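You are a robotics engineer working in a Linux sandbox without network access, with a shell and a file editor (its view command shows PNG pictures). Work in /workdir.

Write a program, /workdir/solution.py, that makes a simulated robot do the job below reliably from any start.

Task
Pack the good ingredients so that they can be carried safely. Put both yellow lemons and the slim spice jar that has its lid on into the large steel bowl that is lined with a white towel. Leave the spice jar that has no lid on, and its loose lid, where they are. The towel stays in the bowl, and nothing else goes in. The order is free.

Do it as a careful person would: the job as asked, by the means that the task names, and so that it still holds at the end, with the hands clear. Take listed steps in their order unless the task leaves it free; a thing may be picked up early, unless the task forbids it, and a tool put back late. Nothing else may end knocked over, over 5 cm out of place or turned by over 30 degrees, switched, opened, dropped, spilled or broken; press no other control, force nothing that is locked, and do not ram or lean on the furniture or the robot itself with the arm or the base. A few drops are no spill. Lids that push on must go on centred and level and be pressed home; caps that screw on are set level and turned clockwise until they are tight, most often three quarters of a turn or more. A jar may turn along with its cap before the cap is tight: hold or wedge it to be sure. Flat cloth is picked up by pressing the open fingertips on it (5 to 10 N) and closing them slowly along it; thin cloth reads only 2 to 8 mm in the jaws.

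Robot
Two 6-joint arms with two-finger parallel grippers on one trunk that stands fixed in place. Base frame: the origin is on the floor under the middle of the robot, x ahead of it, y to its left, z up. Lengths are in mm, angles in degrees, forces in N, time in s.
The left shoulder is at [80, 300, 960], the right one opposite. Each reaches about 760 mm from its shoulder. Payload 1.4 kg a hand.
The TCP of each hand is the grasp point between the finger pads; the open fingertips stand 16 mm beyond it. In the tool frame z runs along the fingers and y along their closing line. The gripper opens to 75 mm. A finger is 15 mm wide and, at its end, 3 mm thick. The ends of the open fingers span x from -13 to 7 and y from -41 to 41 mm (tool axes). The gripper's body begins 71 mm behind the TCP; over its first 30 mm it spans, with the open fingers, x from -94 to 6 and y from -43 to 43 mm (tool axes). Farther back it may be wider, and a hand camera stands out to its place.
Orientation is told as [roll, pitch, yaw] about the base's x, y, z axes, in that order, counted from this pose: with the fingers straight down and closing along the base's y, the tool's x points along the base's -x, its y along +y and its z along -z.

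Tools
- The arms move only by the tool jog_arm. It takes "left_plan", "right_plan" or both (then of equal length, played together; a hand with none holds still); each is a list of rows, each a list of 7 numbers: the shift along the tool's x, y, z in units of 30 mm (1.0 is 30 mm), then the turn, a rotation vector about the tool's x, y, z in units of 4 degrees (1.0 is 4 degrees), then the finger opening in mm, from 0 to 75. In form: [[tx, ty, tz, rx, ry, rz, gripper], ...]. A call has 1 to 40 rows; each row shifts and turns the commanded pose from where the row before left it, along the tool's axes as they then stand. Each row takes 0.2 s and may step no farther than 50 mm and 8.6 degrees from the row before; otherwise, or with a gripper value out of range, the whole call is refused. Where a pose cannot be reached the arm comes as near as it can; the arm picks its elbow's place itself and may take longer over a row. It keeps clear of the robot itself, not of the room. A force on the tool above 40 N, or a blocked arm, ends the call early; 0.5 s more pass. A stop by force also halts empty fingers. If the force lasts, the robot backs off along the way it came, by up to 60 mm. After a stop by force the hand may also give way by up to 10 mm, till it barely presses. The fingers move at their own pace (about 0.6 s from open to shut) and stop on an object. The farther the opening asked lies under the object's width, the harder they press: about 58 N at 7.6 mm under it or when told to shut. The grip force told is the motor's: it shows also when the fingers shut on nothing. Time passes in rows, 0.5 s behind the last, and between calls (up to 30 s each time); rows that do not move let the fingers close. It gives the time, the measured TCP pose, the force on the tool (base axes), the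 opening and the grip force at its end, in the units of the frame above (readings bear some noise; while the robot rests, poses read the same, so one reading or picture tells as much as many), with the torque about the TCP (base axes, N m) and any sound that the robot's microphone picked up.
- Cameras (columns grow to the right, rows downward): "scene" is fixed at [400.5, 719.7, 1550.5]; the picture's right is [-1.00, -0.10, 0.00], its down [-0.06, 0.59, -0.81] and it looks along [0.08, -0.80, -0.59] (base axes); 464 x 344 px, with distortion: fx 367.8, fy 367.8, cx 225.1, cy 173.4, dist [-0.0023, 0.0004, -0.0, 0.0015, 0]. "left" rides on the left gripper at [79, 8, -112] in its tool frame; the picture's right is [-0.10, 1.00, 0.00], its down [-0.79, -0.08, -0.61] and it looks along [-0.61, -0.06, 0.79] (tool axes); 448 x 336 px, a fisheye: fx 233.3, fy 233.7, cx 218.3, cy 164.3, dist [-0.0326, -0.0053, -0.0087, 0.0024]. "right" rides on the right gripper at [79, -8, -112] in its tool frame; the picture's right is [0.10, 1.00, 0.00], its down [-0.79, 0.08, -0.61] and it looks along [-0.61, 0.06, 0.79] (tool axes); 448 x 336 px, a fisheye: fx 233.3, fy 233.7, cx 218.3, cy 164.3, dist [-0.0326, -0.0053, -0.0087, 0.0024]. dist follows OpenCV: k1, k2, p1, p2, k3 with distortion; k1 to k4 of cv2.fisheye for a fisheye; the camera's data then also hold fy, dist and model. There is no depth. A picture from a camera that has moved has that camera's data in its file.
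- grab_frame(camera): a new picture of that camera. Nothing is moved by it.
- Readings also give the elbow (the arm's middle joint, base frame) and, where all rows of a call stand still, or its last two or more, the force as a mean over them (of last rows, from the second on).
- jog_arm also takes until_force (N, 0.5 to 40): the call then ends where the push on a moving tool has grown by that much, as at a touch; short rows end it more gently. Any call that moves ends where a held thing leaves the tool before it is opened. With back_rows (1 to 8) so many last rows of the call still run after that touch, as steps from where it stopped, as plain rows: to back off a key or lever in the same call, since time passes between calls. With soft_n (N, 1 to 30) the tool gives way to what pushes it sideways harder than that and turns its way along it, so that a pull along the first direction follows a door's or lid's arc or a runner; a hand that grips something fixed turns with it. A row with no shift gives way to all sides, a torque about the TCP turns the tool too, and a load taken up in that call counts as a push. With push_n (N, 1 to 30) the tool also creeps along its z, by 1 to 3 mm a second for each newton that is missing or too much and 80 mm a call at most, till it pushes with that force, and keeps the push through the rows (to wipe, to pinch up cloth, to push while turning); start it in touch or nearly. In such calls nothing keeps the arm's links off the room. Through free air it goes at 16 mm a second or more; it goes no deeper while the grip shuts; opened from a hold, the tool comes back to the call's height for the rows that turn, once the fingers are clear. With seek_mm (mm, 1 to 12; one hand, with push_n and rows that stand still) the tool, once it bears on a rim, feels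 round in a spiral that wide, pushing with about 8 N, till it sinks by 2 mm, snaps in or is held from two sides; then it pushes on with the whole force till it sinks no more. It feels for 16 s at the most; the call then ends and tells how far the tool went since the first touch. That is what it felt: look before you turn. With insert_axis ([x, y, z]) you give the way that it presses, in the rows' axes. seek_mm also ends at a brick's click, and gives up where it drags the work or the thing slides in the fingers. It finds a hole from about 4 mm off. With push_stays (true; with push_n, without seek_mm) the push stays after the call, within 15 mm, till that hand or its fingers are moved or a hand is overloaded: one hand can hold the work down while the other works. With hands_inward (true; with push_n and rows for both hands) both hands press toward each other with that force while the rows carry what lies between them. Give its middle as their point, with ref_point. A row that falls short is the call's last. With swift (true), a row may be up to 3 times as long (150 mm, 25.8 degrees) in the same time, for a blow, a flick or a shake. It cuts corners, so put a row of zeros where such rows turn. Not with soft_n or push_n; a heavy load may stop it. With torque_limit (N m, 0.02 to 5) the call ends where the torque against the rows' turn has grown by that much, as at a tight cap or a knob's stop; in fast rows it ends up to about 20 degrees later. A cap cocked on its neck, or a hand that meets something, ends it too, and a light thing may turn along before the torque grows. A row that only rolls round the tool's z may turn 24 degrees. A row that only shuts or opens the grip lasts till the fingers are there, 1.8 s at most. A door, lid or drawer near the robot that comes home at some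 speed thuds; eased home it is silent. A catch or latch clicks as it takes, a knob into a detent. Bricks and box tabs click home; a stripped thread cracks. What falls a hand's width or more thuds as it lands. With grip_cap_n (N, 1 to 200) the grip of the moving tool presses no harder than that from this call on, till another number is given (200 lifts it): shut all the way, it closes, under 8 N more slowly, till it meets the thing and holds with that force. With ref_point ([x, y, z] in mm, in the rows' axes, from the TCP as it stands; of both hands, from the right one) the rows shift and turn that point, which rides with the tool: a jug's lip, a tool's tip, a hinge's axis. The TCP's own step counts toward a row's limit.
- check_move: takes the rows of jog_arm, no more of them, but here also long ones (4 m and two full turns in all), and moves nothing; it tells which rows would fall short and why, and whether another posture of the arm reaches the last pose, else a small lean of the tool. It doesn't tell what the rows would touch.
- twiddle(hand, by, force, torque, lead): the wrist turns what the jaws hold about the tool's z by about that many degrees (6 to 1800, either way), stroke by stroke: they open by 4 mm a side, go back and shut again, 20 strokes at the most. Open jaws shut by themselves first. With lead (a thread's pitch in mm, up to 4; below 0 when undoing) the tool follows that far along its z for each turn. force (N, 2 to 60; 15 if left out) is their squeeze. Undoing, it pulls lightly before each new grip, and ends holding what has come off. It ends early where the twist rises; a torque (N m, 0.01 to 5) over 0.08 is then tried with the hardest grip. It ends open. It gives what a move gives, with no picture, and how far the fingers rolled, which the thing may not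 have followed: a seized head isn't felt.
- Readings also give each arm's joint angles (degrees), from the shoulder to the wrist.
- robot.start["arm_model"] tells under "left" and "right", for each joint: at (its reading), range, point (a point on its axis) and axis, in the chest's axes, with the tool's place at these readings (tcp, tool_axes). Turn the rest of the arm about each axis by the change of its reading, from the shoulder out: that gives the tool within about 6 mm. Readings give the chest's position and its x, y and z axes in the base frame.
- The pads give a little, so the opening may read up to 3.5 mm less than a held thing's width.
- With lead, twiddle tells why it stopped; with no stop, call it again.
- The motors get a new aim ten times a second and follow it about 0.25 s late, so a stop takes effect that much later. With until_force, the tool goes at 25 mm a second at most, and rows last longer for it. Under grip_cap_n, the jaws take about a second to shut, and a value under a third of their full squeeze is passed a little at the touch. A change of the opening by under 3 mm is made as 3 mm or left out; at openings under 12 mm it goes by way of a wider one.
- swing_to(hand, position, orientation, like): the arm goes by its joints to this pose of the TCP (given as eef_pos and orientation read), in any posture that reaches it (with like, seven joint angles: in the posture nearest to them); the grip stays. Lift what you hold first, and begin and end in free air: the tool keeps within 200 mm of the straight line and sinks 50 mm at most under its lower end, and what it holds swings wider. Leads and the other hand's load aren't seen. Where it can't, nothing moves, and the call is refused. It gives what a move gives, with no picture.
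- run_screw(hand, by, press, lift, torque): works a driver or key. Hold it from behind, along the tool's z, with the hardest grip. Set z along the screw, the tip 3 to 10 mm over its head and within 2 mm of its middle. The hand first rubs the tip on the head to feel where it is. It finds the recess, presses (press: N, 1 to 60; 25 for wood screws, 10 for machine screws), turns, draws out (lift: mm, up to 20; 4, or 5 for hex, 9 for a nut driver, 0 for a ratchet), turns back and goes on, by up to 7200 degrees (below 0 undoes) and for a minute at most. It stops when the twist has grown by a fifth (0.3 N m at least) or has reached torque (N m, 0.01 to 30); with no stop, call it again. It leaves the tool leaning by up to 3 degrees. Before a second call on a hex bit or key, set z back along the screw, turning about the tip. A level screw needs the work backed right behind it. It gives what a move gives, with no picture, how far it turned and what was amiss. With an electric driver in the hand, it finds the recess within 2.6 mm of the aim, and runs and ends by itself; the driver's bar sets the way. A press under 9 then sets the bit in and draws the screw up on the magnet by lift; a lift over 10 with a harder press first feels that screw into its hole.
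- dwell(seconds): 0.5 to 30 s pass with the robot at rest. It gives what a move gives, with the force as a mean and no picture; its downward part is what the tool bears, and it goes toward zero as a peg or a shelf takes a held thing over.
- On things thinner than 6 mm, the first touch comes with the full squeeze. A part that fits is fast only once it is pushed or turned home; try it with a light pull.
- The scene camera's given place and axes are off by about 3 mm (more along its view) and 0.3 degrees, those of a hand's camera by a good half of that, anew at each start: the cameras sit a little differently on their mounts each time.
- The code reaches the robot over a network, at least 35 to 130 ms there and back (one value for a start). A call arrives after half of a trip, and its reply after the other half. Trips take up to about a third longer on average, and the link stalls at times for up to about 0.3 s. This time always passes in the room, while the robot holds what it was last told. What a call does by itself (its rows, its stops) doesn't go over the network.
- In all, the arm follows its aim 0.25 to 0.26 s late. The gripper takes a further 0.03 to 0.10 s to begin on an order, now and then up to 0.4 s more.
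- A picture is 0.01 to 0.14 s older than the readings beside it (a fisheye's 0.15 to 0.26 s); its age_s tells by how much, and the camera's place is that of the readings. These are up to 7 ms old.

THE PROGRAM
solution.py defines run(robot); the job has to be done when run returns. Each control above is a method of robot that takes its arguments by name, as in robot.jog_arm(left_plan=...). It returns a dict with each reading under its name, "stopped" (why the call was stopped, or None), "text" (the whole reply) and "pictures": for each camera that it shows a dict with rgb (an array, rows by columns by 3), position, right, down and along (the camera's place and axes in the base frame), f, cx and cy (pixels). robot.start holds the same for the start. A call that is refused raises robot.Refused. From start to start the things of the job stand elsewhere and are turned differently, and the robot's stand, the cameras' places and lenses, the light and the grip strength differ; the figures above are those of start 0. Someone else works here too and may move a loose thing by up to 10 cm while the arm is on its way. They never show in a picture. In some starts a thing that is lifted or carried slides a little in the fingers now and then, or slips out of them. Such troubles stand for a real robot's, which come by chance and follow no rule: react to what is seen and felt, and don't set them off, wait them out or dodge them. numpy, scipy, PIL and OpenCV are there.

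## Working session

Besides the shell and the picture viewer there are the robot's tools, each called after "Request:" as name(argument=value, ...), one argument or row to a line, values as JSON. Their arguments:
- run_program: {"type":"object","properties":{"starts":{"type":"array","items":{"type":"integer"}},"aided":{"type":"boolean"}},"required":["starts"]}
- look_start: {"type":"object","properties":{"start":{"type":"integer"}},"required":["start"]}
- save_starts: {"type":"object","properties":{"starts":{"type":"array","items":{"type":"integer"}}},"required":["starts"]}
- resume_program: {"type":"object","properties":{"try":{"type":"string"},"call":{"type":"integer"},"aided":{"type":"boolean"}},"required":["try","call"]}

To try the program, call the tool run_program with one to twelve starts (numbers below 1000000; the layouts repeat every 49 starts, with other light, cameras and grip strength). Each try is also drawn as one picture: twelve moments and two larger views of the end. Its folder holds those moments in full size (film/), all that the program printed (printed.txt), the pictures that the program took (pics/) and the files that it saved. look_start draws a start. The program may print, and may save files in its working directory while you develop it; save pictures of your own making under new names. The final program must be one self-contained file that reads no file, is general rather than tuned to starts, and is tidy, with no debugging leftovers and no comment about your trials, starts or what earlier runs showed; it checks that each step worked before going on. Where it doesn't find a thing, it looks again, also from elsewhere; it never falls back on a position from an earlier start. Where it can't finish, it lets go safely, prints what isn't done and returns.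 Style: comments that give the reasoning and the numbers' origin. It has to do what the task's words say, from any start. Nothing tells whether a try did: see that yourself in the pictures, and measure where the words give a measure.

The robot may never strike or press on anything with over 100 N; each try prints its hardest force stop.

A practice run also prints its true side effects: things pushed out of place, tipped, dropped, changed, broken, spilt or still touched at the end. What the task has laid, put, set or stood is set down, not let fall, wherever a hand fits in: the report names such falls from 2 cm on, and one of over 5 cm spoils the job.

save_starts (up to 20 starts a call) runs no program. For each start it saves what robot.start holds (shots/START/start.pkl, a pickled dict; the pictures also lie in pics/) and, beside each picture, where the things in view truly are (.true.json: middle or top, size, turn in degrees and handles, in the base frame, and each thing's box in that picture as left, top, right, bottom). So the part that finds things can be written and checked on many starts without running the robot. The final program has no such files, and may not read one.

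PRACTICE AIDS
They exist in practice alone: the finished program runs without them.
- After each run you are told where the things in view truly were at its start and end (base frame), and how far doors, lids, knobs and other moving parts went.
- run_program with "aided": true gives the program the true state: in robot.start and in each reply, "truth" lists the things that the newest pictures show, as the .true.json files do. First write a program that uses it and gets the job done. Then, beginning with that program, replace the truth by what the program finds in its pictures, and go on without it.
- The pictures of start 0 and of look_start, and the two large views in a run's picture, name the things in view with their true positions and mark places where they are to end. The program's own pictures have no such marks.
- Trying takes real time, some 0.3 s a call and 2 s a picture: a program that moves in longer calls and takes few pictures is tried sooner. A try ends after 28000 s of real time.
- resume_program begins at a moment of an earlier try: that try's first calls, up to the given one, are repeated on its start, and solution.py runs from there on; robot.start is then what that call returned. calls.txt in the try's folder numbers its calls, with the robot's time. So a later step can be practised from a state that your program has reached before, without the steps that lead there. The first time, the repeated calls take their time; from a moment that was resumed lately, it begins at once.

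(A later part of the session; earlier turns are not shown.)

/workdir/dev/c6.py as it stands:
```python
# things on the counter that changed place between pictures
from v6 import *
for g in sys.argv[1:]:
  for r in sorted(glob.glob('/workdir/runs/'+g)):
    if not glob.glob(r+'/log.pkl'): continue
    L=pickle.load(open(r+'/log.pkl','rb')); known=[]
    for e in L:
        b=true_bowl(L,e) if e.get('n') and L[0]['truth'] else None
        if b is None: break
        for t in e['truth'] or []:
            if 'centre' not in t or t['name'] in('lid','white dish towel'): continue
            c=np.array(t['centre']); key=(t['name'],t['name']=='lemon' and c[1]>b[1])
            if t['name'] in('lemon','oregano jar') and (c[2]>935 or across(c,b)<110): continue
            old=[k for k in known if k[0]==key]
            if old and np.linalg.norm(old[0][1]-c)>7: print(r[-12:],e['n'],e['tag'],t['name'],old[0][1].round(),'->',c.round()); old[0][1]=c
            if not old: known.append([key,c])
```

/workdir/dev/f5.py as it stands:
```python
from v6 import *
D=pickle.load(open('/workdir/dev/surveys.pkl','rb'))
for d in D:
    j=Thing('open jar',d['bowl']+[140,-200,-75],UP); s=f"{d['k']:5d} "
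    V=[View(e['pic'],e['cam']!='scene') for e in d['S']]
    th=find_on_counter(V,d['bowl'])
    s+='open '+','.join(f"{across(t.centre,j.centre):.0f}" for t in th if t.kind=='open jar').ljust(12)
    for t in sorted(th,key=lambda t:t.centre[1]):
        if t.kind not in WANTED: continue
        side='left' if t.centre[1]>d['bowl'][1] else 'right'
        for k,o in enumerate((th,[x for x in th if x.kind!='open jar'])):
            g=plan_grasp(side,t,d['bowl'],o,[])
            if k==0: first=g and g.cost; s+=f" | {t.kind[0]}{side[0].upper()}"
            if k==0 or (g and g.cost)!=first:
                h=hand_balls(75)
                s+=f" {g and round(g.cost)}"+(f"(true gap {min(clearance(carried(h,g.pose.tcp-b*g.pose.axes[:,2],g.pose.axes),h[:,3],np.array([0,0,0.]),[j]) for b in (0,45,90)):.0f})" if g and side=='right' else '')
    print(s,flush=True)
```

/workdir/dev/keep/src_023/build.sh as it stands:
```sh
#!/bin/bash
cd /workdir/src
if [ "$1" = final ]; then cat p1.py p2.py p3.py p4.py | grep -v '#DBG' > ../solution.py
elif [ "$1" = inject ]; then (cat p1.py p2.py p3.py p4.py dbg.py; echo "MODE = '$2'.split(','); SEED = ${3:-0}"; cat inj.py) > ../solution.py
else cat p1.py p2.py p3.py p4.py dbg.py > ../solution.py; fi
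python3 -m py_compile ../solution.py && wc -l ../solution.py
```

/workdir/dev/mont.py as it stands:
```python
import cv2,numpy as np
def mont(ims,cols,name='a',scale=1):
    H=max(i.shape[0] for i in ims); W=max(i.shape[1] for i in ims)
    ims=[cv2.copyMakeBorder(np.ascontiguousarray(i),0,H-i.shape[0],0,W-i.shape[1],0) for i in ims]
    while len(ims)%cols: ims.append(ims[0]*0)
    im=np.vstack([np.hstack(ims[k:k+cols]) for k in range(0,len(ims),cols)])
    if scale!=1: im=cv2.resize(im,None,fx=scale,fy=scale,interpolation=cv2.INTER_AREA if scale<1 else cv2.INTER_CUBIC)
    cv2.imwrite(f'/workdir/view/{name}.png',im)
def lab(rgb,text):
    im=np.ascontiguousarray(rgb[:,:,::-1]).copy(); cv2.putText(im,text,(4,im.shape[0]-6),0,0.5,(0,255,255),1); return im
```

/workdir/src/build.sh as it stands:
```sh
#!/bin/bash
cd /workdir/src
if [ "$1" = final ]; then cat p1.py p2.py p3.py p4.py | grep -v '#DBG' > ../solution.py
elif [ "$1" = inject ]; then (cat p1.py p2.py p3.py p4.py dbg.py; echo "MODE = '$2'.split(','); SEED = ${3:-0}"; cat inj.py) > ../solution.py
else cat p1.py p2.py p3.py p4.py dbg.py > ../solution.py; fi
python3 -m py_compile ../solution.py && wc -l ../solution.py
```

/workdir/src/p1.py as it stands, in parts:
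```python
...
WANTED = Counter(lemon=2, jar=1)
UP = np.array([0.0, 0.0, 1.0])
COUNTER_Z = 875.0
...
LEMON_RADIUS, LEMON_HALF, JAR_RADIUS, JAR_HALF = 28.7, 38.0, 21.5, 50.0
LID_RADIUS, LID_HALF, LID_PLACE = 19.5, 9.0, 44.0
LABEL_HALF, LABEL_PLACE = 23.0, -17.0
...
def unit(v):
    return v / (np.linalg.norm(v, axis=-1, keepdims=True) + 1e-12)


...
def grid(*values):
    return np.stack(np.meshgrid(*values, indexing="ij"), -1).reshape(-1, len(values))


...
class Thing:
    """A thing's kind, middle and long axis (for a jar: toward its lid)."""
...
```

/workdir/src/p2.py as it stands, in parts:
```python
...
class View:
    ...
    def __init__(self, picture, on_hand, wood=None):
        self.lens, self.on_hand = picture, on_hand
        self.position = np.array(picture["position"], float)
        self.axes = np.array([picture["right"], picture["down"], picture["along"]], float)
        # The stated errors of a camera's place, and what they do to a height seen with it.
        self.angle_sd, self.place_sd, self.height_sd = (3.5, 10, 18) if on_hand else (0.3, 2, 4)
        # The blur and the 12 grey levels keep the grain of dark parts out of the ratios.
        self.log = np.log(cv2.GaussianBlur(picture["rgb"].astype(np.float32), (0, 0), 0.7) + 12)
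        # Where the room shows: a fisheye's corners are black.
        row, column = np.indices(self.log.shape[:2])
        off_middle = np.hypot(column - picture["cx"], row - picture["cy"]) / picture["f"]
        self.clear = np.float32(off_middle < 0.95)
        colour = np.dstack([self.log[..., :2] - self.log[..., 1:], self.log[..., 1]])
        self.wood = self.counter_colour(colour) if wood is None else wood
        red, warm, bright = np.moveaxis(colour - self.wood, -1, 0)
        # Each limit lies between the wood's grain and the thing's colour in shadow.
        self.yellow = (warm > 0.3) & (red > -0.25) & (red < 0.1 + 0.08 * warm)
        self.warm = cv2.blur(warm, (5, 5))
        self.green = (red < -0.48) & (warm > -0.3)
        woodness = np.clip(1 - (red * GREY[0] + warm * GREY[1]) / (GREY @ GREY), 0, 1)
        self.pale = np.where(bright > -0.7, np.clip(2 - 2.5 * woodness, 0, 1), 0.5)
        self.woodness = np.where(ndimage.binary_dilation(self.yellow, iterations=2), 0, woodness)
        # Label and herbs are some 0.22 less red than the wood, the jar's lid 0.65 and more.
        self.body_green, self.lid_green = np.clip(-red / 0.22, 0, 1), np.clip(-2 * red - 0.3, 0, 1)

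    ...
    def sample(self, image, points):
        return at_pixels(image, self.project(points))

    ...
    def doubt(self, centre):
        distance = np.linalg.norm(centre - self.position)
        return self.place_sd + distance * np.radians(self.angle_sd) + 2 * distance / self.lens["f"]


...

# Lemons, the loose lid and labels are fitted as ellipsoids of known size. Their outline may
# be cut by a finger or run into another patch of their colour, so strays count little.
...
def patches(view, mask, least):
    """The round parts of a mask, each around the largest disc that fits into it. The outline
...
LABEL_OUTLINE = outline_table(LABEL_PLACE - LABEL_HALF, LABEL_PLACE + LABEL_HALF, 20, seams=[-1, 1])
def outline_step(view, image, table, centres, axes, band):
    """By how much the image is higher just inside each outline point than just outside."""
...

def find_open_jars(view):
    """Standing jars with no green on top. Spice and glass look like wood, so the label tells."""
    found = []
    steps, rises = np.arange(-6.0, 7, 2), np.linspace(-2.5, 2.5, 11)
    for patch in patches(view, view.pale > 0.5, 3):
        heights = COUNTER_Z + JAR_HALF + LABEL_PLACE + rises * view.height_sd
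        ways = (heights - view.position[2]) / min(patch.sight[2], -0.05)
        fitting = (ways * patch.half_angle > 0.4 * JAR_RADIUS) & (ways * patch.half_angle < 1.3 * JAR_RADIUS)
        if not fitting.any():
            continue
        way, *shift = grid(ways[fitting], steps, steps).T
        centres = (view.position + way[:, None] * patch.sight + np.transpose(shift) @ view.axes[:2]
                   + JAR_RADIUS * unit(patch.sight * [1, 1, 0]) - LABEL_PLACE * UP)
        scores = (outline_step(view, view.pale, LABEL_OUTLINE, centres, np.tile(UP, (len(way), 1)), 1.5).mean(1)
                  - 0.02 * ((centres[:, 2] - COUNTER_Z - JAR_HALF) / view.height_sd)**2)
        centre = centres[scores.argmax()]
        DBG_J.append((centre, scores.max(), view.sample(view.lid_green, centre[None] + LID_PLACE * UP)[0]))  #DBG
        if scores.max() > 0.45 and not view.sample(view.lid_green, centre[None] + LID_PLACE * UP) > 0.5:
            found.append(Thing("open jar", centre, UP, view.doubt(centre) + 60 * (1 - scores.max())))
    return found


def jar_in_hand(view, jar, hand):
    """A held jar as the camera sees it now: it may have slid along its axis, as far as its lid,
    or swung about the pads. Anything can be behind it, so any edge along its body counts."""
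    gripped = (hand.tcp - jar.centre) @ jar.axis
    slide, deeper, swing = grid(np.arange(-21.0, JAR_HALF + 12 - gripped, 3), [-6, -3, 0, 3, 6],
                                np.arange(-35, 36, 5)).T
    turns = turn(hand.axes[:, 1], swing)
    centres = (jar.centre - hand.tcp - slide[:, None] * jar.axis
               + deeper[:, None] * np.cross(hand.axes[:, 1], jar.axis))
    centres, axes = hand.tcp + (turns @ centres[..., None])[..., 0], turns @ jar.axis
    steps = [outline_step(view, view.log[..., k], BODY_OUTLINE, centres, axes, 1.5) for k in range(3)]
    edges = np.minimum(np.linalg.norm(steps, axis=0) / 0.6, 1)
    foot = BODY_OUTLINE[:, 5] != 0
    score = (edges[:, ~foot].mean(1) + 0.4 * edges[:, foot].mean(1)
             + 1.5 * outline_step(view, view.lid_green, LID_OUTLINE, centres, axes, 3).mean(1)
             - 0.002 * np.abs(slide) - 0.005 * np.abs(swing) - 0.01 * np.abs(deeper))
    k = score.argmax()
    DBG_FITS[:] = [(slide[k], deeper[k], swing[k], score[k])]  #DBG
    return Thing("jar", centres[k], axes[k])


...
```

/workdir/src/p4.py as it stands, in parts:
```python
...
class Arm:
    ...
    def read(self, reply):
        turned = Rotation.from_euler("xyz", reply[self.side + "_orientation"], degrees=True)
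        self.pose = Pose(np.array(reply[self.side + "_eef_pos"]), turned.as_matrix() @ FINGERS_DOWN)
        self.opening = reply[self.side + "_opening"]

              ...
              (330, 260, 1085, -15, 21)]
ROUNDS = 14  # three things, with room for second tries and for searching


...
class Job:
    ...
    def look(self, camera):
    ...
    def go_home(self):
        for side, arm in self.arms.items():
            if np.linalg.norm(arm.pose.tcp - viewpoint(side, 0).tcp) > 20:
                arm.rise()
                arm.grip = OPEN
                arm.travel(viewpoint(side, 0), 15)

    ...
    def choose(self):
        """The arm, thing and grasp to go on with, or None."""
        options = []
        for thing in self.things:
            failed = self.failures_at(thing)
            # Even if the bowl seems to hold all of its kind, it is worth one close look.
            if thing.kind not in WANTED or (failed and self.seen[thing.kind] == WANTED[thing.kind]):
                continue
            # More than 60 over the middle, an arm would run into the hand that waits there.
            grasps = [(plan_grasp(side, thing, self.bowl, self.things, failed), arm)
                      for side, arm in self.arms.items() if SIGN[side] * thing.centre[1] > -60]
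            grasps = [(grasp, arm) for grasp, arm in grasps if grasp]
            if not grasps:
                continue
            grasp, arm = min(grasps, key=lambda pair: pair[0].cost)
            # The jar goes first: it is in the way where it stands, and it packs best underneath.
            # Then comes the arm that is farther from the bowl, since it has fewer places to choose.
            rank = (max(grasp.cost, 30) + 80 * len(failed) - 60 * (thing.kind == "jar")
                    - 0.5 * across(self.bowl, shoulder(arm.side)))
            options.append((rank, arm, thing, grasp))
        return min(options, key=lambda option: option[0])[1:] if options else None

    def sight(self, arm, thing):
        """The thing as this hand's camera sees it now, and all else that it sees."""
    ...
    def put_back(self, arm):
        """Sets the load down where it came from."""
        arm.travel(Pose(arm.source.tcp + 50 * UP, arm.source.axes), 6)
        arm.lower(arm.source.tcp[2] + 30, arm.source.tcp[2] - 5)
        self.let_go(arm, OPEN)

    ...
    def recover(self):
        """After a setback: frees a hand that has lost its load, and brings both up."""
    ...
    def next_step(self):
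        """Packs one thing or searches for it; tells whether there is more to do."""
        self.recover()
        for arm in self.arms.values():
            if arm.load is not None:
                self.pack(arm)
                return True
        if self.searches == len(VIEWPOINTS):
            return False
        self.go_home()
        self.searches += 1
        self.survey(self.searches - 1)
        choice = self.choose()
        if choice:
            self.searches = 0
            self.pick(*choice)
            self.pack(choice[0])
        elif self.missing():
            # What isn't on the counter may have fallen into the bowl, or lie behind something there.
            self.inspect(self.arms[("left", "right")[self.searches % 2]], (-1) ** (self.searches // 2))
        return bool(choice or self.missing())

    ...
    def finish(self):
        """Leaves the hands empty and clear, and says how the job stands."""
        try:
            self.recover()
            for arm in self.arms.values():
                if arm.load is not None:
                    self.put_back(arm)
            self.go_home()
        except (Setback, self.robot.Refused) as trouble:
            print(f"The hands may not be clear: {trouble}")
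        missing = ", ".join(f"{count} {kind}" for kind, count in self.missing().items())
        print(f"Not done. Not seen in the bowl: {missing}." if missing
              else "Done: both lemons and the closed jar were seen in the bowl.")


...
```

```bash
cd /workdir; python3 - <<'E'
p='/workdir/src/p2.py'; s=open(p).read()
old=s[s.index('def find_open_jars'):s.index('def jar_in_hand')]
s=s.replace(old,'''def find_open_jars(view):
    """Standing jars with no green on top. Spice and glass look like wood, so the label tells."""
    steps = np.arange(-6.0, 7, 2)
    heights = COUNTER_Z + JAR_HALF + LABEL_PLACE + np.linspace(-2.5, 2.5, 11) * view.height_sd
    found = []
    for patch in patches(view, view.pale > 0.5, 3):
        ways = (heights - view.position[2]) / min(patch.sight[2], -0.05)
        sizes = ways * patch.half_angle / JAR_RADIUS  # print and a slanting view make it less
        tries = grid(ways[(sizes > 0.4) & (sizes < 1.3)], steps, steps)
        if not len(tries):
            continue
        centres = (view.position + tries @ [patch.sight, *view.axes[:2]]
                   + JAR_RADIUS * unit(patch.sight * [1, 1, 0]) - LABEL_PLACE * UP)
        scores = outline_step(view, view.pale, LABEL_OUTLINE, centres, 0 * centres + UP, 1.5).mean(1)
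        scores -= 0.02 * ((centres[:, 2] - COUNTER_Z - JAR_HALF) / view.height_sd)**2
        centre, score = centres[scores.argmax()], scores.max()
        closed = view.sample(view.lid_green, centre[None] + LID_PLACE * UP)[0] > 0.5
        DBG_J.append((centre, score, closed))  #DBG
        if score > 0.45 and not closed:  # a whole label scores about 0.7, other pale things 0.3
            found.append(Thing("open jar", centre, UP, view.doubt(centre) + 60 * (1 - score)))
    return found


''')
s=s.replace('''        self.pale = np.where(''','''        # Under half the wood's brightness is a finger or the hob: neither pale nor wood.
        self.pale = np.where(''')
s=s.replace('''# Lemons, the loose lid and labels are fitted''','''# Lemons and the loose lid are fitted''')
open(p,'w').write(s)
p='/workdir/src/p4.py'; s=open(p).read()
s=s.replace('''            # Even if the bowl seems to hold all of its kind, it is worth one close look.
            if thing.kind not in WANTED or (failed and self.seen[thing.kind] == WANTED[thing.kind]):
                continue
''','''            # Even if the bowl seems to hold all of its kind, it is worth one close look.
            tries = 1 if self.seen[thing.kind] == WANTED[thing.kind] else TRIES
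            if thing.kind not in WANTED or len(failed) >= tries:
                continue
''')
s=s.replace('''ROUNDS = 14  # three things, with room for second tries and for searching
''','''TRIES = 4  # at one place; more would only knock on whatever is in the way there
ROUNDS = 14  # three things, with room for further tries and for searching
''')
old=s[s.index('''        try:
            self.recover()
            for arm in self.arms.values():
                if arm.load is not None:
                    self.put_back(arm)'''):s.index('''        missing = ", ".join''')]
s=s.replace(old,'''        for _ in range(TRIES):
            try:
                self.recover()
                for arm in self.arms.values():
                    if arm.load is not None:
                        self.put_back(arm)
                self.go_home()
                break
            except (Setback, self.robot.Refused) as trouble:
                print(f"Setback while clearing the hands: {trouble}")
''')
open(p,'w').write(s)
E
cd dev; python3 f5.py > /tmp/f5.txt; head -12 /tmp/f5.txt; grep -c 'open [0-9]' /tmp/f5.txt; cd ..; src/build.sh
```

```text
    1 open 35           | lR 3(true gap 126) | lL 2 | jL 0
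   10 open              | lR 3(true gap 154) | lL 10 | jL 0
   11 open 27           | lR 4(true gap 199) | jL 0 | lL 3
   12 open 15           | lR 2(true gap 157) | jL 0 | lL 6
    3 open 6            | lR 3(true gap 92) | jL 2 | lL 24
    4 open              | lR 5(true gap 151) | jL 0 | lL 26
    5 open 7            | lR 2(true gap 187) | lL 8 | jL 0
    6 open 29           | lR 8(true gap 193) | jL 0 | lL 25
    7 open 8            | lR 15(true gap 113) | jL 0 | lL 40
    9 open 9            | lR 2(true gap 221) | lL 28 | jL 0
   13 open 42           | lR 1(true gap 163) | lL 15 | jL 0
   14 open 4            | lR 1(true gap 108) | jL 0 | lL 22
55
1393 ../solution.py
```

Request:
run_program(
  starts=[57,106,27,32,509,514,986,999,495,63],
  aided=true,
)

```text
start 57: the program ran to its end; ended at 201 s after 164 calls; force stops 0; side effects: none; picture: runs/024_start57/film.png
truly, at the start (base frame, mm): oregano jar middle [387.0, 272.0, 925.0], turned -26.0 degrees; lemon middle [549.0, 336.0, 903.0]; lemon middle [574.0, -242.0, 903.0]; lid middle [387.0, 272.0, 969.0], turned -26.0 degrees; white dish towel middle [526.0, -1.0, 919.0], its own corners [[482.0, 42.0, 892.0], [497.0, -53.0, 890.0], [588.0, -30.0, 919.0], [575.0, 78.0, 956.0]], 20% lying open; steel mixing bowl middle [530.0, 0.0, 937.0], turned -90.0 degrees; lid middle [650.0, -280.0, 884.0], turned -90.0 degrees; cumin jar middle [670.0, -200.0, 925.0], turned -90.0 degrees
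truly, at the end (base frame, mm): oregano jar middle [534.0, -17.0, 914.0], turned -14.0 degrees; lemon middle [539.0, 67.0, 951.0]; lemon middle [483.0, 8.0, 933.0]; lid middle [650.0, -280.0, 884.0], turned -90.0 degrees; cumin jar middle [670.0, -200.0, 925.0], turned -90.0 degrees; lid middle [551.0, 24.0, 920.0], turned -14.0 degrees; steel mixing bowl middle [530.0, 0.0, 937.0], turned -90.0 degrees; white dish towel middle [528.0, 3.0, 902.0], its own corners [[493.0, 43.0, 884.0], [497.0, -47.0, 885.0], [590.0, -32.0, 915.0], [534.0, 79.0, 921.0]], 21% lying open
Done: both lemons and the closed jar were seen in the bowl.
calls 164 clock 200 pics 38

start 106: the program ran to its end; ended at 210 s after 166 calls; force stops 0; side effects: none; picture: runs/024_start106/film.png
truly, at the start (base frame, mm): oregano jar middle [387.0, 272.0, 925.0], turned -26.0 degrees; lemon middle [549.0, 336.0, 903.0]; lemon middle [574.0, -242.0, 903.0]; lid middle [387.0, 272.0, 969.0], turned -26.0 degrees; white dish towel middle [526.0, -1.0, 919.0], its own corners [[482.0, 42.0, 892.0], [497.0, -53.0, 890.0], [588.0, -30.0, 919.0], [575.0, 78.0, 956.0]], 20% lying open; steel mixing bowl middle [530.0, 0.0, 937.0], turned -90.0 degrees; lid middle [650.0, -280.0, 884.0], turned -90.0 degrees; cumin jar middle [670.0, -200.0, 925.0], turned -90.0 degrees
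truly, at the end (base frame, mm): oregano jar middle [533.0, -16.0, 915.0], turned -13.0 degrees; lemon middle [479.0, -1.0, 930.0]; lemon middle [548.0, 67.0, 935.0]; lid middle [650.0, -280.0, 884.0], turned -90.0 degrees; cumin jar middle [670.0, -200.0, 925.0], turned -90.0 degrees; lid middle [549.0, 25.0, 923.0], turned -13.0 degrees; steel mixing bowl middle [530.0, 0.0, 937.0], turned -90.0 degrees; white dish towel middle [528.0, 3.0, 902.0], its own corners [[493.0, 44.0, 887.0], [499.0, -46.0, 882.0], [593.0, -33.0, 914.0], [527.0, 63.0, 912.0]], 21% lying open
Done: both lemons and the closed jar were seen in the bowl.
calls 166 clock 209 pics 38

start 27: the program ran to its end; ended at 206 s after 173 calls; force stops 0; side effects: lemon was let fall 3 cm into its place; picture: runs/024_start27/film.png
truly, at the start (base frame, mm): oregano jar middle [437.0, 297.0, 925.0], turned -67.0 degrees; lemon middle [538.0, 290.0, 903.0]; lemon middle [575.0, -271.0, 903.0]; lid middle [437.0, 297.0, 969.0], turned -67.0 degrees; white dish towel middle [526.0, -1.0, 919.0], its own corners [[482.0, 42.0, 892.0], [497.0, -53.0, 890.0], [588.0, -30.0, 919.0], [575.0, 78.0, 956.0]], 20% lying open; lid middle [650.0, -280.0, 884.0], turned -90.0 degrees; steel mixing bowl middle [530.0, 0.0, 937.0], turned -90.0 degrees; cumin jar middle [670.0, -200.0, 925.0], turned -90.0 degrees
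truly, at the end (base frame, mm): oregano jar middle [550.0, -14.0, 918.0], turned 115.0 degrees; lemon middle [569.0, 48.0, 933.0]; lemon middle [490.0, 18.0, 933.0]; lid middle [509.0, -31.0, 922.0], turned 115.0 degrees; lid middle [650.0, -280.0, 884.0], turned -90.0 degrees; cumin jar middle [670.0, -200.0, 925.0], turned -90.0 degrees; steel mixing bowl middle [530.0, 0.0, 937.0], turned -90.0 degrees; white dish towel middle [524.0, -2.0, 901.0], its own corners [[494.0, 38.0, 882.0], [498.0, -52.0, 888.0], [593.0, -40.0, 907.0], [531.0, 67.0, 941.0]], 20% lying open
Done: both lemons and the closed jar were seen in the bowl.
calls 173 clock 206 pics 39

start 32: the program ran to its end; ended at 214 s after 174 calls; force stops 0; side effects: none; picture: runs/024_start32/film.png
truly, at the start (base frame, mm): oregano jar middle [442.0, 345.0, 925.0], turned 10.0 degrees; steel bowl top [530.0, 0.0, 879.0], turned -90.0 degrees; lemon middle [575.0, 277.0, 903.0]; lemon middle [568.0, -202.0, 903.0]; lid middle [442.0, 345.0, 969.0], turned 10.0 degrees; white dish towel middle [526.0, -1.0, 919.0], its own corners [[482.0, 42.0, 892.0], [497.0, -53.0, 890.0], [588.0, -30.0, 919.0], [575.0, 78.0, 956.0]], 20% lying open; steel mixing bowl middle [530.0, 0.0, 937.0], turned -90.0 degrees; lid middle [650.0, -280.0, 884.0], turned -90.0 degrees; cumin jar middle [670.0, -200.0, 925.0], turned -90.0 degrees
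truly, at the end (base frame, mm): oregano jar middle [526.0, -15.0, 916.0], turned 11.0 degrees; lemon middle [480.0, -1.0, 938.0]; lemon middle [524.0, 66.0, 932.0]; lid middle [650.0, -280.0, 884.0], turned -90.0 degrees; lid middle [529.0, 28.0, 924.0], turned 11.0 degrees; cumin jar middle [670.0, -200.0, 925.0], turned -90.0 degrees; steel mixing bowl middle [530.0, 0.0, 937.0], turned -90.0 degrees; white dish towel middle [525.0, -1.0, 902.0], its own corners [[475.0, 36.0, 894.0], [498.0, -51.0, 888.0], [592.0, -32.0, 915.0], [528.0, 67.0, 899.0]], 21% lying open
truly, parts that move: induction plate power key slides from 0 (shut) to 2 (open) mm: -0 at the start, -0 to -0 on the way, -0 at the end; induction plate minus key slides from 0 (shut) to 2 (open) mm: -0 at the start, -0 to -0 on the way, -0 at the end; induction plate plus key slides from 0 (shut) to 2 (open) mm: -0 at the start, -0 to -0 on the way, -0 at the end
Done: both lemons and the closed jar were seen in the bowl.
calls 174 clock 213 pics 39

start 509: the program ran to its end; ended at 213 s after 160 calls; force stops 0; side effects: none; picture: runs/024_start509/film.png
truly, at the start (base frame, mm): oregano jar middle [449.0, 339.0, 925.0], turned -87.0 degrees; steel bowl top [580.0, 0.0, 879.0], turned -90.0 degrees; lemon middle [576.0, 355.0, 903.0]; lemon middle [486.0, -302.0, 903.0]; lid middle [449.0, 339.0, 969.0], turned -87.0 degrees; steel mixing bowl middle [580.0, 0.0, 937.0], turned -90.0 degrees
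truly, at the end (base frame, mm): oregano jar middle [612.0, -14.0, 920.0], turned 113.0 degrees; lemon middle [612.0, 40.0, 930.0]; lemon middle [542.0, 40.0, 939.0]; lid middle [700.0, -280.0, 884.0], turned -90.0 degrees
Done: both lemons and the closed jar were seen in the bowl.
calls 160 clock 212 pics 39

start 514: the program ran to its end; ended at 210 s after 181 calls; force stops 0; side effects: none; picture: runs/024_start514/film.png
truly, at the start (base frame, mm): oregano jar middle [506.0, 197.0, 925.0], turned -112.0 degrees; lemon middle [699.0, 207.0, 903.0]; lemon middle [616.0, -419.0, 903.0]; lid middle [506.0, 197.0, 969.0], turned -112.0 degrees; white dish towel middle [626.0, -51.0, 919.0], its own corners [[582.0, -8.0, 892.0], [597.0, -103.0, 890.0], [688.0, -80.0, 919.0], [675.0, 28.0, 956.0]], 20% lying open; steel mixing bowl middle [630.0, -50.0, 937.0], turned -90.0 degrees; cumin jar middle [770.0, -250.0, 925.0], turned -90.0 degrees
truly, at the end (base frame, mm): oregano jar middle [663.0, -56.0, 919.0], turned -3.0 degrees; lemon middle [602.0, -94.0, 919.0]; lemon middle [624.0, 17.0, 940.0]; steel mixing bowl middle [620.0, -45.0, 937.0], turned -87.0 degrees
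Done: both lemons and the closed jar were seen in the bowl.
calls 181 clock 209 pics 40

start 986: the program ran to its end; ended at 207 s after 169 calls; force stops 0; side effects: none; picture: runs/024_start986/film.png
truly, at the start (base frame, mm): oregano jar middle [515.0, 234.0, 925.0], turned -101.0 degrees; lemon middle [663.0, 303.0, 903.0]; lemon middle [534.0, -373.0, 903.0]; lid middle [515.0, 234.0, 969.0], turned -101.0 degrees; white dish towel middle [576.0, -1.0, 919.0], its own corners [[532.0, 42.0, 892.0], [547.0, -53.0, 890.0], [638.0, -30.0, 919.0], [625.0, 78.0, 956.0]], 20% lying open; steel mixing bowl middle [580.0, 0.0, 937.0], turned -90.0 degrees; cumin jar middle [720.0, -200.0, 925.0], turned -90.0 degrees
truly, at the end (base frame, mm): lemon middle [637.0, 35.0, 932.0]; lemon middle [532.0, 15.0, 935.0]; lid middle [700.0, -280.0, 884.0], turned -90.0 degrees; steel mixing bowl middle [580.0, 0.0, 937.0], turned -90.0 degrees
truly, parts that move: induction plate minus key slides from 0 (shut) to 2 (open) mm: -0 at the start, -0 to -0 on the way, -0 at the end; induction plate power key slides from 0 (shut) to 2 (open) mm: -0 at the start, -0 to -0 on the way, -0 at the end
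Done: both lemons and the closed jar were seen in the bowl.
calls 169 clock 206 pics 38

start 999: the program ran to its end; ended at 224 s after 175 calls; force stops 0; side effects: none; picture: runs/024_start999/film.png
truly, at the start (base frame, mm): oregano jar middle [449.0, 339.0, 925.0], turned -87.0 degrees; steel bowl top [580.0, 0.0, 879.0], turned -90.0 degrees; lemon middle [576.0, 355.0, 903.0]; lemon middle [486.0, -302.0, 903.0]; lid middle [449.0, 339.0, 969.0], turned -87.0 degrees; lid middle [700.0, -280.0, 884.0], turned -90.0 degrees; white dish towel middle [576.0, -1.0, 919.0], its own corners [[532.0, 42.0, 892.0], [547.0, -53.0, 890.0], [638.0, -30.0, 919.0], [625.0, 78.0, 956.0]], 20% lying open; steel mixing bowl middle [580.0, 0.0, 937.0], turned -90.0 degrees; cumin jar middle [720.0, -200.0, 925.0], turned -90.0 degrees
truly, at the end (base frame, mm): oregano jar middle [611.0, -8.0, 921.0], turned 115.0 degrees; lemon middle [531.0, -45.0, 938.0]; lemon middle [591.0, 57.0, 926.0]; lid middle [700.0, -280.0, 884.0], turned -90.0 degrees
Done: both lemons and the closed jar were seen in the bowl.
calls 175 clock 223 pics 40

start 495: the program ran to its end; ended at 197 s after 161 calls; force stops 0; side effects: none; picture: runs/024_start495/film.png
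truly, at the start (base frame, mm): oregano jar middle [457.0, 303.0, 925.0], turned 35.0 degrees; steel bowl top [530.0, 50.0, 879.0], turned -90.0 degrees; lemon middle [613.0, 245.0, 903.0]; lemon middle [393.0, -218.0, 903.0]; lid middle [457.0, 303.0, 969.0], turned 35.0 degrees; lid middle [650.0, -230.0, 884.0], turned -90.0 degrees; white dish towel middle [526.0, 49.0, 919.0], its own corners [[482.0, 92.0, 892.0], [497.0, -3.0, 890.0], [588.0, 20.0, 919.0], [575.0, 128.0, 956.0]], 20% lying open; steel mixing bowl middle [530.0, 50.0, 937.0], turned -90.0 degrees; cumin jar middle [670.0, -150.0, 925.0], turned -90.0 degrees
truly, at the end (base frame, mm): oregano jar middle [553.0, 40.0, 919.0], turned -59.0 degrees; lemon middle [473.0, 46.0, 936.0]; lemon middle [524.0, 109.0, 930.0]; steel mixing bowl middle [529.0, 50.0, 937.0], turned -91.0 degrees; white dish towel middle [524.0, 49.0, 900.0], its own corners [[482.0, 84.0, 886.0], [495.0, -2.0, 889.0], [591.0, 14.0, 913.0], [530.0, 129.0, 907.0]], 20% lying open; lid middle [650.0, -230.0, 884.0], turned -90.0 degrees; cumin jar middle [670.0, -150.0, 925.0], turned -90.0 degrees
Done: both lemons and the closed jar were seen in the bowl.
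calls 161 clock 196 pics 38

start 63: the program ran to its end; ended at 196 s after 162 calls; force stops 0; side effects: none; picture: runs/024_start63/film.png
truly, at the start (base frame, mm): oregano jar middle [494.0, 159.0, 925.0], turned -100.0 degrees; lemon middle [691.0, 188.0, 903.0]; lemon middle [585.0, -328.0, 903.0]; lid middle [494.0, 159.0, 969.0], turned -100.0 degrees; white dish towel middle [626.0, -51.0, 919.0], its own corners [[582.0, -8.0, 892.0], [597.0, -103.0, 890.0], [688.0, -80.0, 919.0], [675.0, 28.0, 956.0]], 20% lying open; steel mixing bowl middle [630.0, -50.0, 937.0], turned -90.0 degrees
truly, at the end (base frame, mm): lemon middle [585.0, -90.0, 929.0]; lemon middle [665.0, 10.0, 937.0]; steel mixing bowl middle [630.0, -51.0, 937.0], turned -91.0 degrees
Done: both lemons and the closed jar were seen in the bowl.
calls 162 clock 195 pics 39
```

```bash
cd /workdir; python3 dev/st.py '024_*'; for k in 27 514; do echo == $k; grep -E 'release|lower|short|down|open |withdrawn|inspect|grasp|closed|aim' runs/024_start$k/notes.txt | cut -c1-230; done
```

```text
024_start27    532.5 6.6     oL 926-7 lR 936-1 lL 963-30         plans 3 short 0 aims 6 None 0 sights 9 reach? 0
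024_start32    523.4 11.2    oL 927-9 lR 951-15 lL 952-14        plans 4 short 0 aims 6 None 0 sights 8 reach? 0
024_start57    529.6 2.3     oL 929-13 lR 937-2 lL 956-5         plans 3 short 0 aims 6 None 0 sights 8 reach? 0
024_start63    624.4 -56.1   oL 947-27 lL 972-41 lR 954-17       plans 3 short 0 aims 6 None 0 sights 9 reach? 0
024_start106   529. 1.6      oL 929-12 lL 935-4 lR 955-20        plans 3 short 0 aims 6 None 0 sights 8 reach? 0
024_start495   0.39 0.46     oL 933-12 lR 936-5 lL 941-5         plans 3 short 0 aims 6 None 0 sights 8 reach? 0
024_start509   605.7 -3.3    oL 947-26 lL 947-16 lR 953-14       plans 4 short 0 aims 6 None 0 sights 8 reach? 0
024_start514   0.03 0.00     oL 945-22 lL 963-44 lR 950-10       plans 3 short 0 aims 8 None 0 sights 8 reach? 0
024_start986   570.5 11.6    oL 933-16 lR 946-10 lL 958-26       plans 3 short 0 aims 6 None 0 sights 8 reach? 0
024_start999   0.34 0.55     oL 941-18 lR 935-9 lL 944-6         plans 3 short 0 aims 7 None 0 sights 9 reach? 0
lemon height [950. 963. 972.] drop [12. 31. 44.]
jar height [933. 947. 947.] drop [14. 26. 27.]
== 27
   8.3 #7 survey 0 (jar [437.4 303.1 925.3] [0. 0. 1.] 46) (lemon [539.7 295.3 904.4] [-0.5  0.9  0. ] 22) (lemon [ 573.5 -267.   904.6] [-0.9  0.4  0. ] 25) (loose lid [ 650.6 -276.2  883.9] [0. 0. 1.] 26) (open jar [ 670.5 -194.
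  18.2 #10 grasp 0 False (28 0 0 55 226 2 5 0 0) [0. 0. 1.]
  21.7 #13 grasp 1 False (28 0 0 55 224 1 5 0 0) [0. 0. 1.]
  25.5 #18 grasp 1 False (28 0 0 55 224 1 5 0 0) [0. 0. 1.]
  30.9 #21 closed 41.9
  33.8 #23 release (18 0 -32 18 110 929 929 911 921 -64)
  42.4 #29 aim ([ 530.4    8.6 1000. ] [ 0.1 -3.1  0. ] 11.8) (2.2 0.91)
  45.2 #33 aim ([ 530.7   10.7 1000. ] [ 0.4 -3.1  0. ] 11.6) (2.2 0.89)
  65.1 #57 lower left [556.    5.1 918.4] 917.6 895.7 [ 0.   0.9  2.4  2.2  2.6  1.9  3.6  2.1 -0.2  4.1  3.3  2.9  2.2 -1.9  3.8  3.   0.7 -0.   5.6  4.8  4.9  4.8 10.2 15.3]
  65.1 #58   T left down oreg[554,-7,926] lemo[538,290,903] lemo[575,-271,903] stee[530,0,937] whit[525,-1,908] lid[517,-27,941] cumi[670,-200,925] lid[650,-280,884] big[910,15,935] biga[910,9,898] whit[895,131,982] smal[850,-328,
  66.3 #60   T left open oreg[549,-13,919] lemo[538,290,903] lemo[575,-271,903] stee[530,0,937] whit[524,1,906] lid[508,-29,924] cumi[670,-200,925] lid[650,-280,884] big[910,15,935] biga[910,9,898] whit[895,131,982] smal[850,-328,
  68.2 #61 withdrawn [-6.1  5.3 44.7]
  73.3 #65 inspect [ 531.3    7.4 1000. ] 0 1 (jar [ 19.2  -9.8 916. ] [-0.9 -0.5  0. ])
  80.4 #69 survey 0 (lemon [539.6 295.7 904.4] [-0.5  0.9  0. ] 22) (loose lid [ 650.6 -276.5  883.8] [0. 0. 1.] 26) (lemon [ 574.5 -267.   904.8] [-0.9  0.4  0. ] 26) (open jar [ 670.5 -194.2  925.2] [0. 0. 1.] 41)
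  89.2 #72 grasp 0 False (21 4 0 23 493 24 0 0 6) [-0.9  0.4  0. ]
  93.4 #76 grasp 1 False (21 4 0 23 489 23 0 0 2) [-0.9  0.4  0. ]
  96.1 #78 grasp 2 False (21 4 0 23 487 23 0 0 2) [-0.9  0.4  0. ]
 101.2 #81 closed 51.1
 105.2 #84 release (-35 35 43 21 80 927 927 923 932 -67)
 111.3 #88 aim ([ 525.8    9.8 1000. ] [-4.2  4.2  0. ] -19.6) (6.9 0.89)
 113.8 #91 aim ([ 524.2    7.  1000. ] [-4.3  3.9  0. ] -20.4) (7.0 0.92)
 129.9 #111 lower right [490.5  55.3 953.7] 947.4 939.6 [ 0.   2.   1.5  3.9  5.3  6.4  4.2  6.4  2.1  4.6  5.2  3.3  7.8  5.2  5.9  5.6  7.2 10.8 14.3 18.5]
 129.9 #112   T right down oreg[549,-13,919] lemo[538,290,903] lemo[499,41,936] stee[530,0,937] whit[524,2,902] lid[508,-29,923] cumi[670,-200,925] lid[650,-280,884] whit[895,131,982] big[910,15,935] biga[910,9,898]
 131.1 #114   T right open oreg[549,-13,919] lemo[538,290,903] lemo[499,34,937] stee[530,0,937] whit[524,1,902] lid[508,-29,923] cumi[670,-200,925] lid[650,-280,884] whit[895,131,982] big[910,15,935] biga[910,9,898]
 133.0 #115 withdrawn [-11.8  -9.2  17.8]
 137.7 #118 inspect [ 520.6    6.8 1000. ] 1 1 (lemon [-37.2  19.3 930. ] [-1.   0.3  0. ]) (jar [ 20.4  -9.6 916. ] [-0.9 -0.5  0. ])
 142.8 #122 survey 0 (loose lid [ 650.7 -276.6  883.8] [0. 0. 1.] 17) (lemon [539.6 295.6 904.4] [-0.5  0.9  0. ] 22) (open jar [ 670.7 -193.2  925. ] [0. 0. 1.] 40)
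 151.3 #126 grasp 0 False (21 5 0 23 466 -60 0 0 3) [-0.4  0.9  0. ]
 156.2 #130 grasp 1 False (21 5 0 23 466 -60 0 0 3) [-0.4  0.9  0. ]
 160.2 #133 grasp 2 False (21 5 0 23 467 -60 0 0 3) [-0.4  0.9  0. ]
 164.6 #135 closed 51.1
 168.6 #138 release (24 59 -2 21 120 952 952 951 954 -45)
 174.4 #141 aim ([ 530.1    7.3 1000. ] [-1.3 -1.9  0. ] 13.2) (2.5 0.90)
 175.5 #143 aim ([ 532.5   10.  1000. ] [-0.1 -3.1  0. ] 11.8) (2.3 0.90)
 191.7 #162 lower left [564.2  66.3 951.1] 939.7 935.5 [ 0.  -3.2 -2.1 -2.3 -1.  -2.1  0.9  0.5  0.4 -0.5 -1.5  1.6  2.6 -1.7  0.8  0.3  4.   8.8 14.1]
 191.7 #163   T left down oreg[550,-14,918] lemo[556,48,963] lemo[493,19,929] stee[530,0,937] whit[524,-1,901] lid[509,-32,921] cumi[670,-200,925] whit[895,131,982] big[910,15,935] lid[650,-280,884] biga[910,9,898]
 192.9 #165   T left open oreg[550,-14,918] lemo[569,49,933] lemo[491,21,928] stee[530,0,937] whit[524,-1,900] lid[509,-31,922] cumi[670,-200,925] whit[895,131,982] big[910,15,935] lid[650,-280,884] biga[910,9,898]
 194.8 #166 withdrawn [-5.7  0.2 25.4]
 198.7 #169 inspect [ 533.9    9.1 1000. ] 2 1 (lemon [ 39.8  46.5 930. ] [0.7 0.7 0. ]) (lemon [-36.5  15.1 930. ] [-1.   0.3  0. ]) (jar [ 22.1 -13.2 916. ] [-0.9 -0.5  0. ])
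 205.7 #173 survey 0 (loose lid [ 650.4 -276.8  883.8] [0. 0. 1.] 18) (open jar [ 670.7 -193.2  925. ] [0. 0. 1.] 40)
== 514
   8.7 #7 survey 0 (jar [512.3 190.4 891.2] [0. 0. 1.] 79) (lemon [696.2 204.9 905. ] [-0.7  0.7  0. ] 24) (lemon [ 613.4 -418.2  913.9] [-0.9  0.5  0. ] 49) (loose lid [ 756.7 -328.1  886.3] [0. 0. 1.] 60) (open jar [ 781.1 -244.
  16.9 #10 grasp 0 False (28 0 0 55 301 -1 5 0 0) [0. 0. 1.]
  19.8 #13 grasp 1 False (28 0 0 55 300 -1 5 0 0) [0. 0. 1.]
  23.7 #15 closed 41.9
  26.7 #17 release (35 -35 -30 57 -100 960 960 946 958 -40)
  35.8 #23 aim ([ 637.3  -43.1 1000. ] [ 2.3 -1.3  0. ] 9.9) (1.22 0.87)
  38.9 #27 aim ([ 637.2  -48.2 1000. ] [ 1.6 -1.6  0. ] 10.2) (1.78 0.88)
  41.8 #31 aim ([ 636.8  -50.3 1000. ] [ 0.8 -1.1  0. ] 9.4) (1.18 0.78)
  61.7 #54 lower left [676.  -89.  937.2] 950.6 932.6 [  0.   -4.5  -4.4   1.7  -5.6  -5.2  -2.5  -6.1  -3.4 -11.1  -7.8  -1.9  -8.5  -7.5  -3.   -4.6  -9.   -6.7  -8.3  -9.4  -1.2  -1.6   2.4]
  61.7 #55   T left down oreg[664,-87,945] lemo[699,207,903] lemo[616,-419,903] lid[663,-43,952] stee[630,-50,938] whit[627,-52,910] cumi[770,-250,925] lid[750,-330,884] big[1010,-35,935] biga[1010,-41,898] whit[995,81,982] smal[9
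  63.3 #57   T left open oreg[681,-72,928] lemo[699,207,903] lemo[616,-419,903] stee[630,-50,937] whit[624,-51,907] lid[681,-28,920] cumi[770,-250,925] lid[750,-330,884] big[1010,-35,935] biga[1010,-41,898] whit[995,81,982] smal[9
  65.2 #58 withdrawn [-18.1  10.8  26.1]
  69.7 #61 inspect [ 627.4  -40.3 1000. ] 0 1 (jar [ 45.3 -19.  916. ] [-0.1  1.   0. ])
  75.5 #65 survey 0 (lemon [694.9 205.8 904.9] [-0.7  0.7  0. ] 23) (lemon [ 616.  -417.4  911.9] [-0.9  0.5  0. ] 51) (loose lid [ 763.6 -327.7  882.6] [0. 0. 1.] 59) (open jar [ 779.  -244.8  925.1] [0. 0. 1.] 70)
  83.0 #68 grasp 0 False (20 18 4 48 504 -24 0 0 16) [-0.6  0.8  0. ]
  86.2 #71 grasp 1 False (16 15 8 50 500 -29 0 0 23) [-0.6  0.8  0. ]
  88.2 #73 grasp 2 False (16 15 8 50 507 -29 0 0 22) [-0.6  0.8  0. ]
  94.3 #78 closed 51.1
  99.3 #81 release (0 -50 -31 54 -100 961 961 946 958 -39)
 107.3 #84 aim ([ 634.3  -45.9 1000. ] [-0.4 -2.7  0. ] 12.2) (2.4 0.87)
 110.3 #88 aim ([ 633.4  -39.3 1000. ] [ 0.9 -3.   0. ] 10.3) (2.4 0.85)
 111.5 #90 aim ([ 632.5  -38.8 1000. ] [ 1.3 -2.8  0. ] 10.7) (1.91 0.87)
 130.0 #112 lower left [636.9 -96.1 948.7] 950.0 931.6 [ 0.  -1.6 -0.8  2.3 -0.7  1.4  0.4  0.2 -0.3  2.5  0.2 -1.1  1.3  3.4  0.5  4.6  0.4  3.   2.2  3.2  7.1 12.9]
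 130.0 #113   T left down oreg[665,-61,922] lemo[619,-93,963] lemo[616,-419,903] stee[621,-44,937] whit[608,-41,907] lid[667,-17,918] cumi[770,-250,925] lid[750,-330,884] big[1010,-35,935] biga[1010,-41,898] whit[995,81,982] smal[
 131.2 #115   T left open oreg[666,-59,922] lemo[616,-119,946] lemo[616,-419,903] stee[621,-44,937] whit[606,-40,905] lid[667,-14,918] cumi[770,-250,925] lid[750,-330,884] big[1010,-35,935] biga[1010,-41,898] whit[995,81,982] smal
 133.1 #116 withdrawn [-16.4  12.5  16.9]
 137.3 #119 inspect [ 627.1  -40.1 1000. ] 1 1 (lemon [-21.5 -50.1 930. ] [-1.   0.2  0. ]) (jar [ 45.3 -12.8 916. ] [-0.1  1.   0. ])
 143.1 #123 survey 0 (lemon [ 615.4 -417.2  912.4] [-0.9  0.5  0. ] 50) (loose lid [ 755.8 -327.1  887.2] [0. 0. 1.] 59) (open jar [ 762.  -247.3  934.1] [0. 0. 1.] 68)
 150.7 #127 sight right (lemon [ 614.3 -422.4  907.2] [-0.9  0.5  0. ] 32) (loose lid [ 729.2 -332.9  894.7] [0. 0. 1.] 43) (open jar [ 759.4 -251.8  928.8] [0. 0. 1.] 56)
 150.7 #127 grasp 0 False (21 0 0 32 488 16 0 0 2) [-0.9  0.5  0. ]
 156.7 #133 sight right (lemon [ 615.  -422.   905.5] [-0.9  0.5  0. ] 30) (loose lid [ 738.1 -332.7  888. ] [0. 0. 1.] 38) (open jar [ 776.5 -244.9  921.5] [0. 0. 1.] 62)
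 156.7 #133 grasp 1 False (21 0 0 32 488 17 0 0 2) [-0.9  0.5  0. ]
 160.7 #137 grasp 2 False (21 0 0 32 489 16 0 0 2) [-0.9  0.5  0. ]
 166.4 #141 closed 51.1
 170.8 #144 release (0 50 15 45 90 959 959 955 958 -40)
 176.7 #147 aim ([ 622.1  -44.2 1000. ] [-0.6  0.5  0. ] -4.2) (1.56 0.88)
 178.1 #149 aim ([ 620.2  -44.8 1000. ] [-0.5  1.1  0. ] -3.9) (0.31 0.87)
 195.5 #170 lower right [625.4  13.3 950.8] 962.4 954.7 [ 0.   2.1 -0.4  2.   1.3  2.7  2.9  3.5  5.   0.9  1.1  0.2  5.7  3.3  1.6  3.9  6.2  7.2  5.  10.   9.7]
 195.5 #171   T right down oreg[664,-56,920] lemo[602,-93,919] lemo[624,6,950] stee[621,-44,937] whit[606,-26,906] cumi[770,-250,925] whit[995,81,982] big[1010,-35,935] biga[1010,-41,898]
 197.6 #173   T right open oreg[663,-56,919] lemo[600,-92,919] lemo[625,17,942] stee[620,-45,937] whit[604,-26,904] cumi[770,-250,925] whit[995,81,982] big[1010,-35,935] biga[1010,-41,898]
 199.4 #174 withdrawn [-14.7  -6.   25.3]
 203.4 #177 inspect [ 615.5  -43.5 1000. ] 2 1 (lemon [-19.7 -49.1 930. ] [-1.   0.2  0. ]) (lemon [  2.4  64.1 942.1] [-0.5  0.9  0. ]) (jar [ 56.2  -6.1 916. ] [-0.1  1.   0. ])
 209.2 #181 survey 0 (loose lid [ 744.3 -329.   893.1] [0. 0. 1.] 59) (open jar [ 779.3 -246.1  925. ] [0. 0. 1.] 70)
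```

```bash
cd /workdir/dev; python3 c6.py '024_*'; python3 v6.py rgb 024_start27 down inspect 024_start986 inspect 024_start63 inspect; grep -E '  T ' ../runs/024_start514/notes.txt | sed -E 's/^(.{30}).*(stee\[6[^]]*\]).*/\1 \2/' | head -50
```

```text
024_start514 61 inspect steel mixing bowl [630. -50. 937.] -> [621. -44. 937.]
   8.7 #5   T scene  oreg[506, stee[630,-50,937]
   8.7 #6   T left  oreg[506,1 stee[630,-50,937]
   8.7 #7   T right  oreg[506, stee[630,-50,937]
  16.9 #10   T left  oreg[506, stee[630,-50,937]
  19.8 #13   T left  oreg[506, stee[630,-50,937]
  26.7 #17   T left  oreg[504, stee[630,-50,937]
  35.8 #23   T left  oreg[645, stee[630,-50,937]
  38.9 #27   T left  oreg[646, stee[630,-50,937]
  41.8 #31   T left  oreg[646, stee[630,-50,937]
  61.7 #55   T left down oreg[ stee[630,-50,938]
  63.3 #57   T left open oreg[ stee[630,-50,937]
  69.7 #61   T left  oreg[664, stee[621,-44,937]
  75.5 #63   T scene  oreg[664 stee[621,-44,937]
  75.5 #64   T left  oreg[664, stee[621,-44,937]
  75.5 #65   T right  oreg[664 stee[621,-44,937]
  83.0 #68   T left  oreg[664, stee[621,-44,937]
  86.2 #71   T left  oreg[664, stee[621,-44,937]
  88.2 #73   T left  oreg[664, stee[621,-44,937]
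  99.3 #81   T left  oreg[664, stee[621,-44,937]
 107.3 #84   T left  oreg[664, stee[621,-44,937]
 110.3 #88   T left  oreg[664, stee[621,-44,937]
 111.5 #90   T left  oreg[664, stee[621,-44,937]
 130.0 #113   T left down oreg stee[621,-44,937]
 131.2 #115   T left open oreg stee[621,-44,937]
 137.3 #119   T left  oreg[664 stee[621,-44,937]
 143.1 #121   T scene  oreg[66 stee[621,-44,937]
 143.1 #122   T left  oreg[664 stee[621,-44,937]
 143.1 #123   T right  oreg[66 stee[621,-44,937]
 150.7 #127   T right  oreg[66 stee[621,-44,937]
 156.7 #133   T right  oreg[66 stee[621,-44,937]
 160.7 #137   T right  oreg[66 stee[621,-44,937]
 170.8 #144   T right  oreg[66 stee[621,-44,937]
 176.7 #147   T right  oreg[66 stee[621,-44,937]
 178.1 #149   T right  oreg[66 stee[621,-44,937]
 195.5 #171   T right down ore stee[621,-44,937]
 197.6 #173   T right open ore stee[620,-45,937]
 203.4 #177   T right  oreg[66 stee[620,-45,937]
 209.2 #179   T scene  oreg[66 stee[620,-45,937]
 209.2 #180   T left  oreg[663 stee[620,-45,937]
 209.2 #181   T right  oreg[66 stee[620,-45,937]
```

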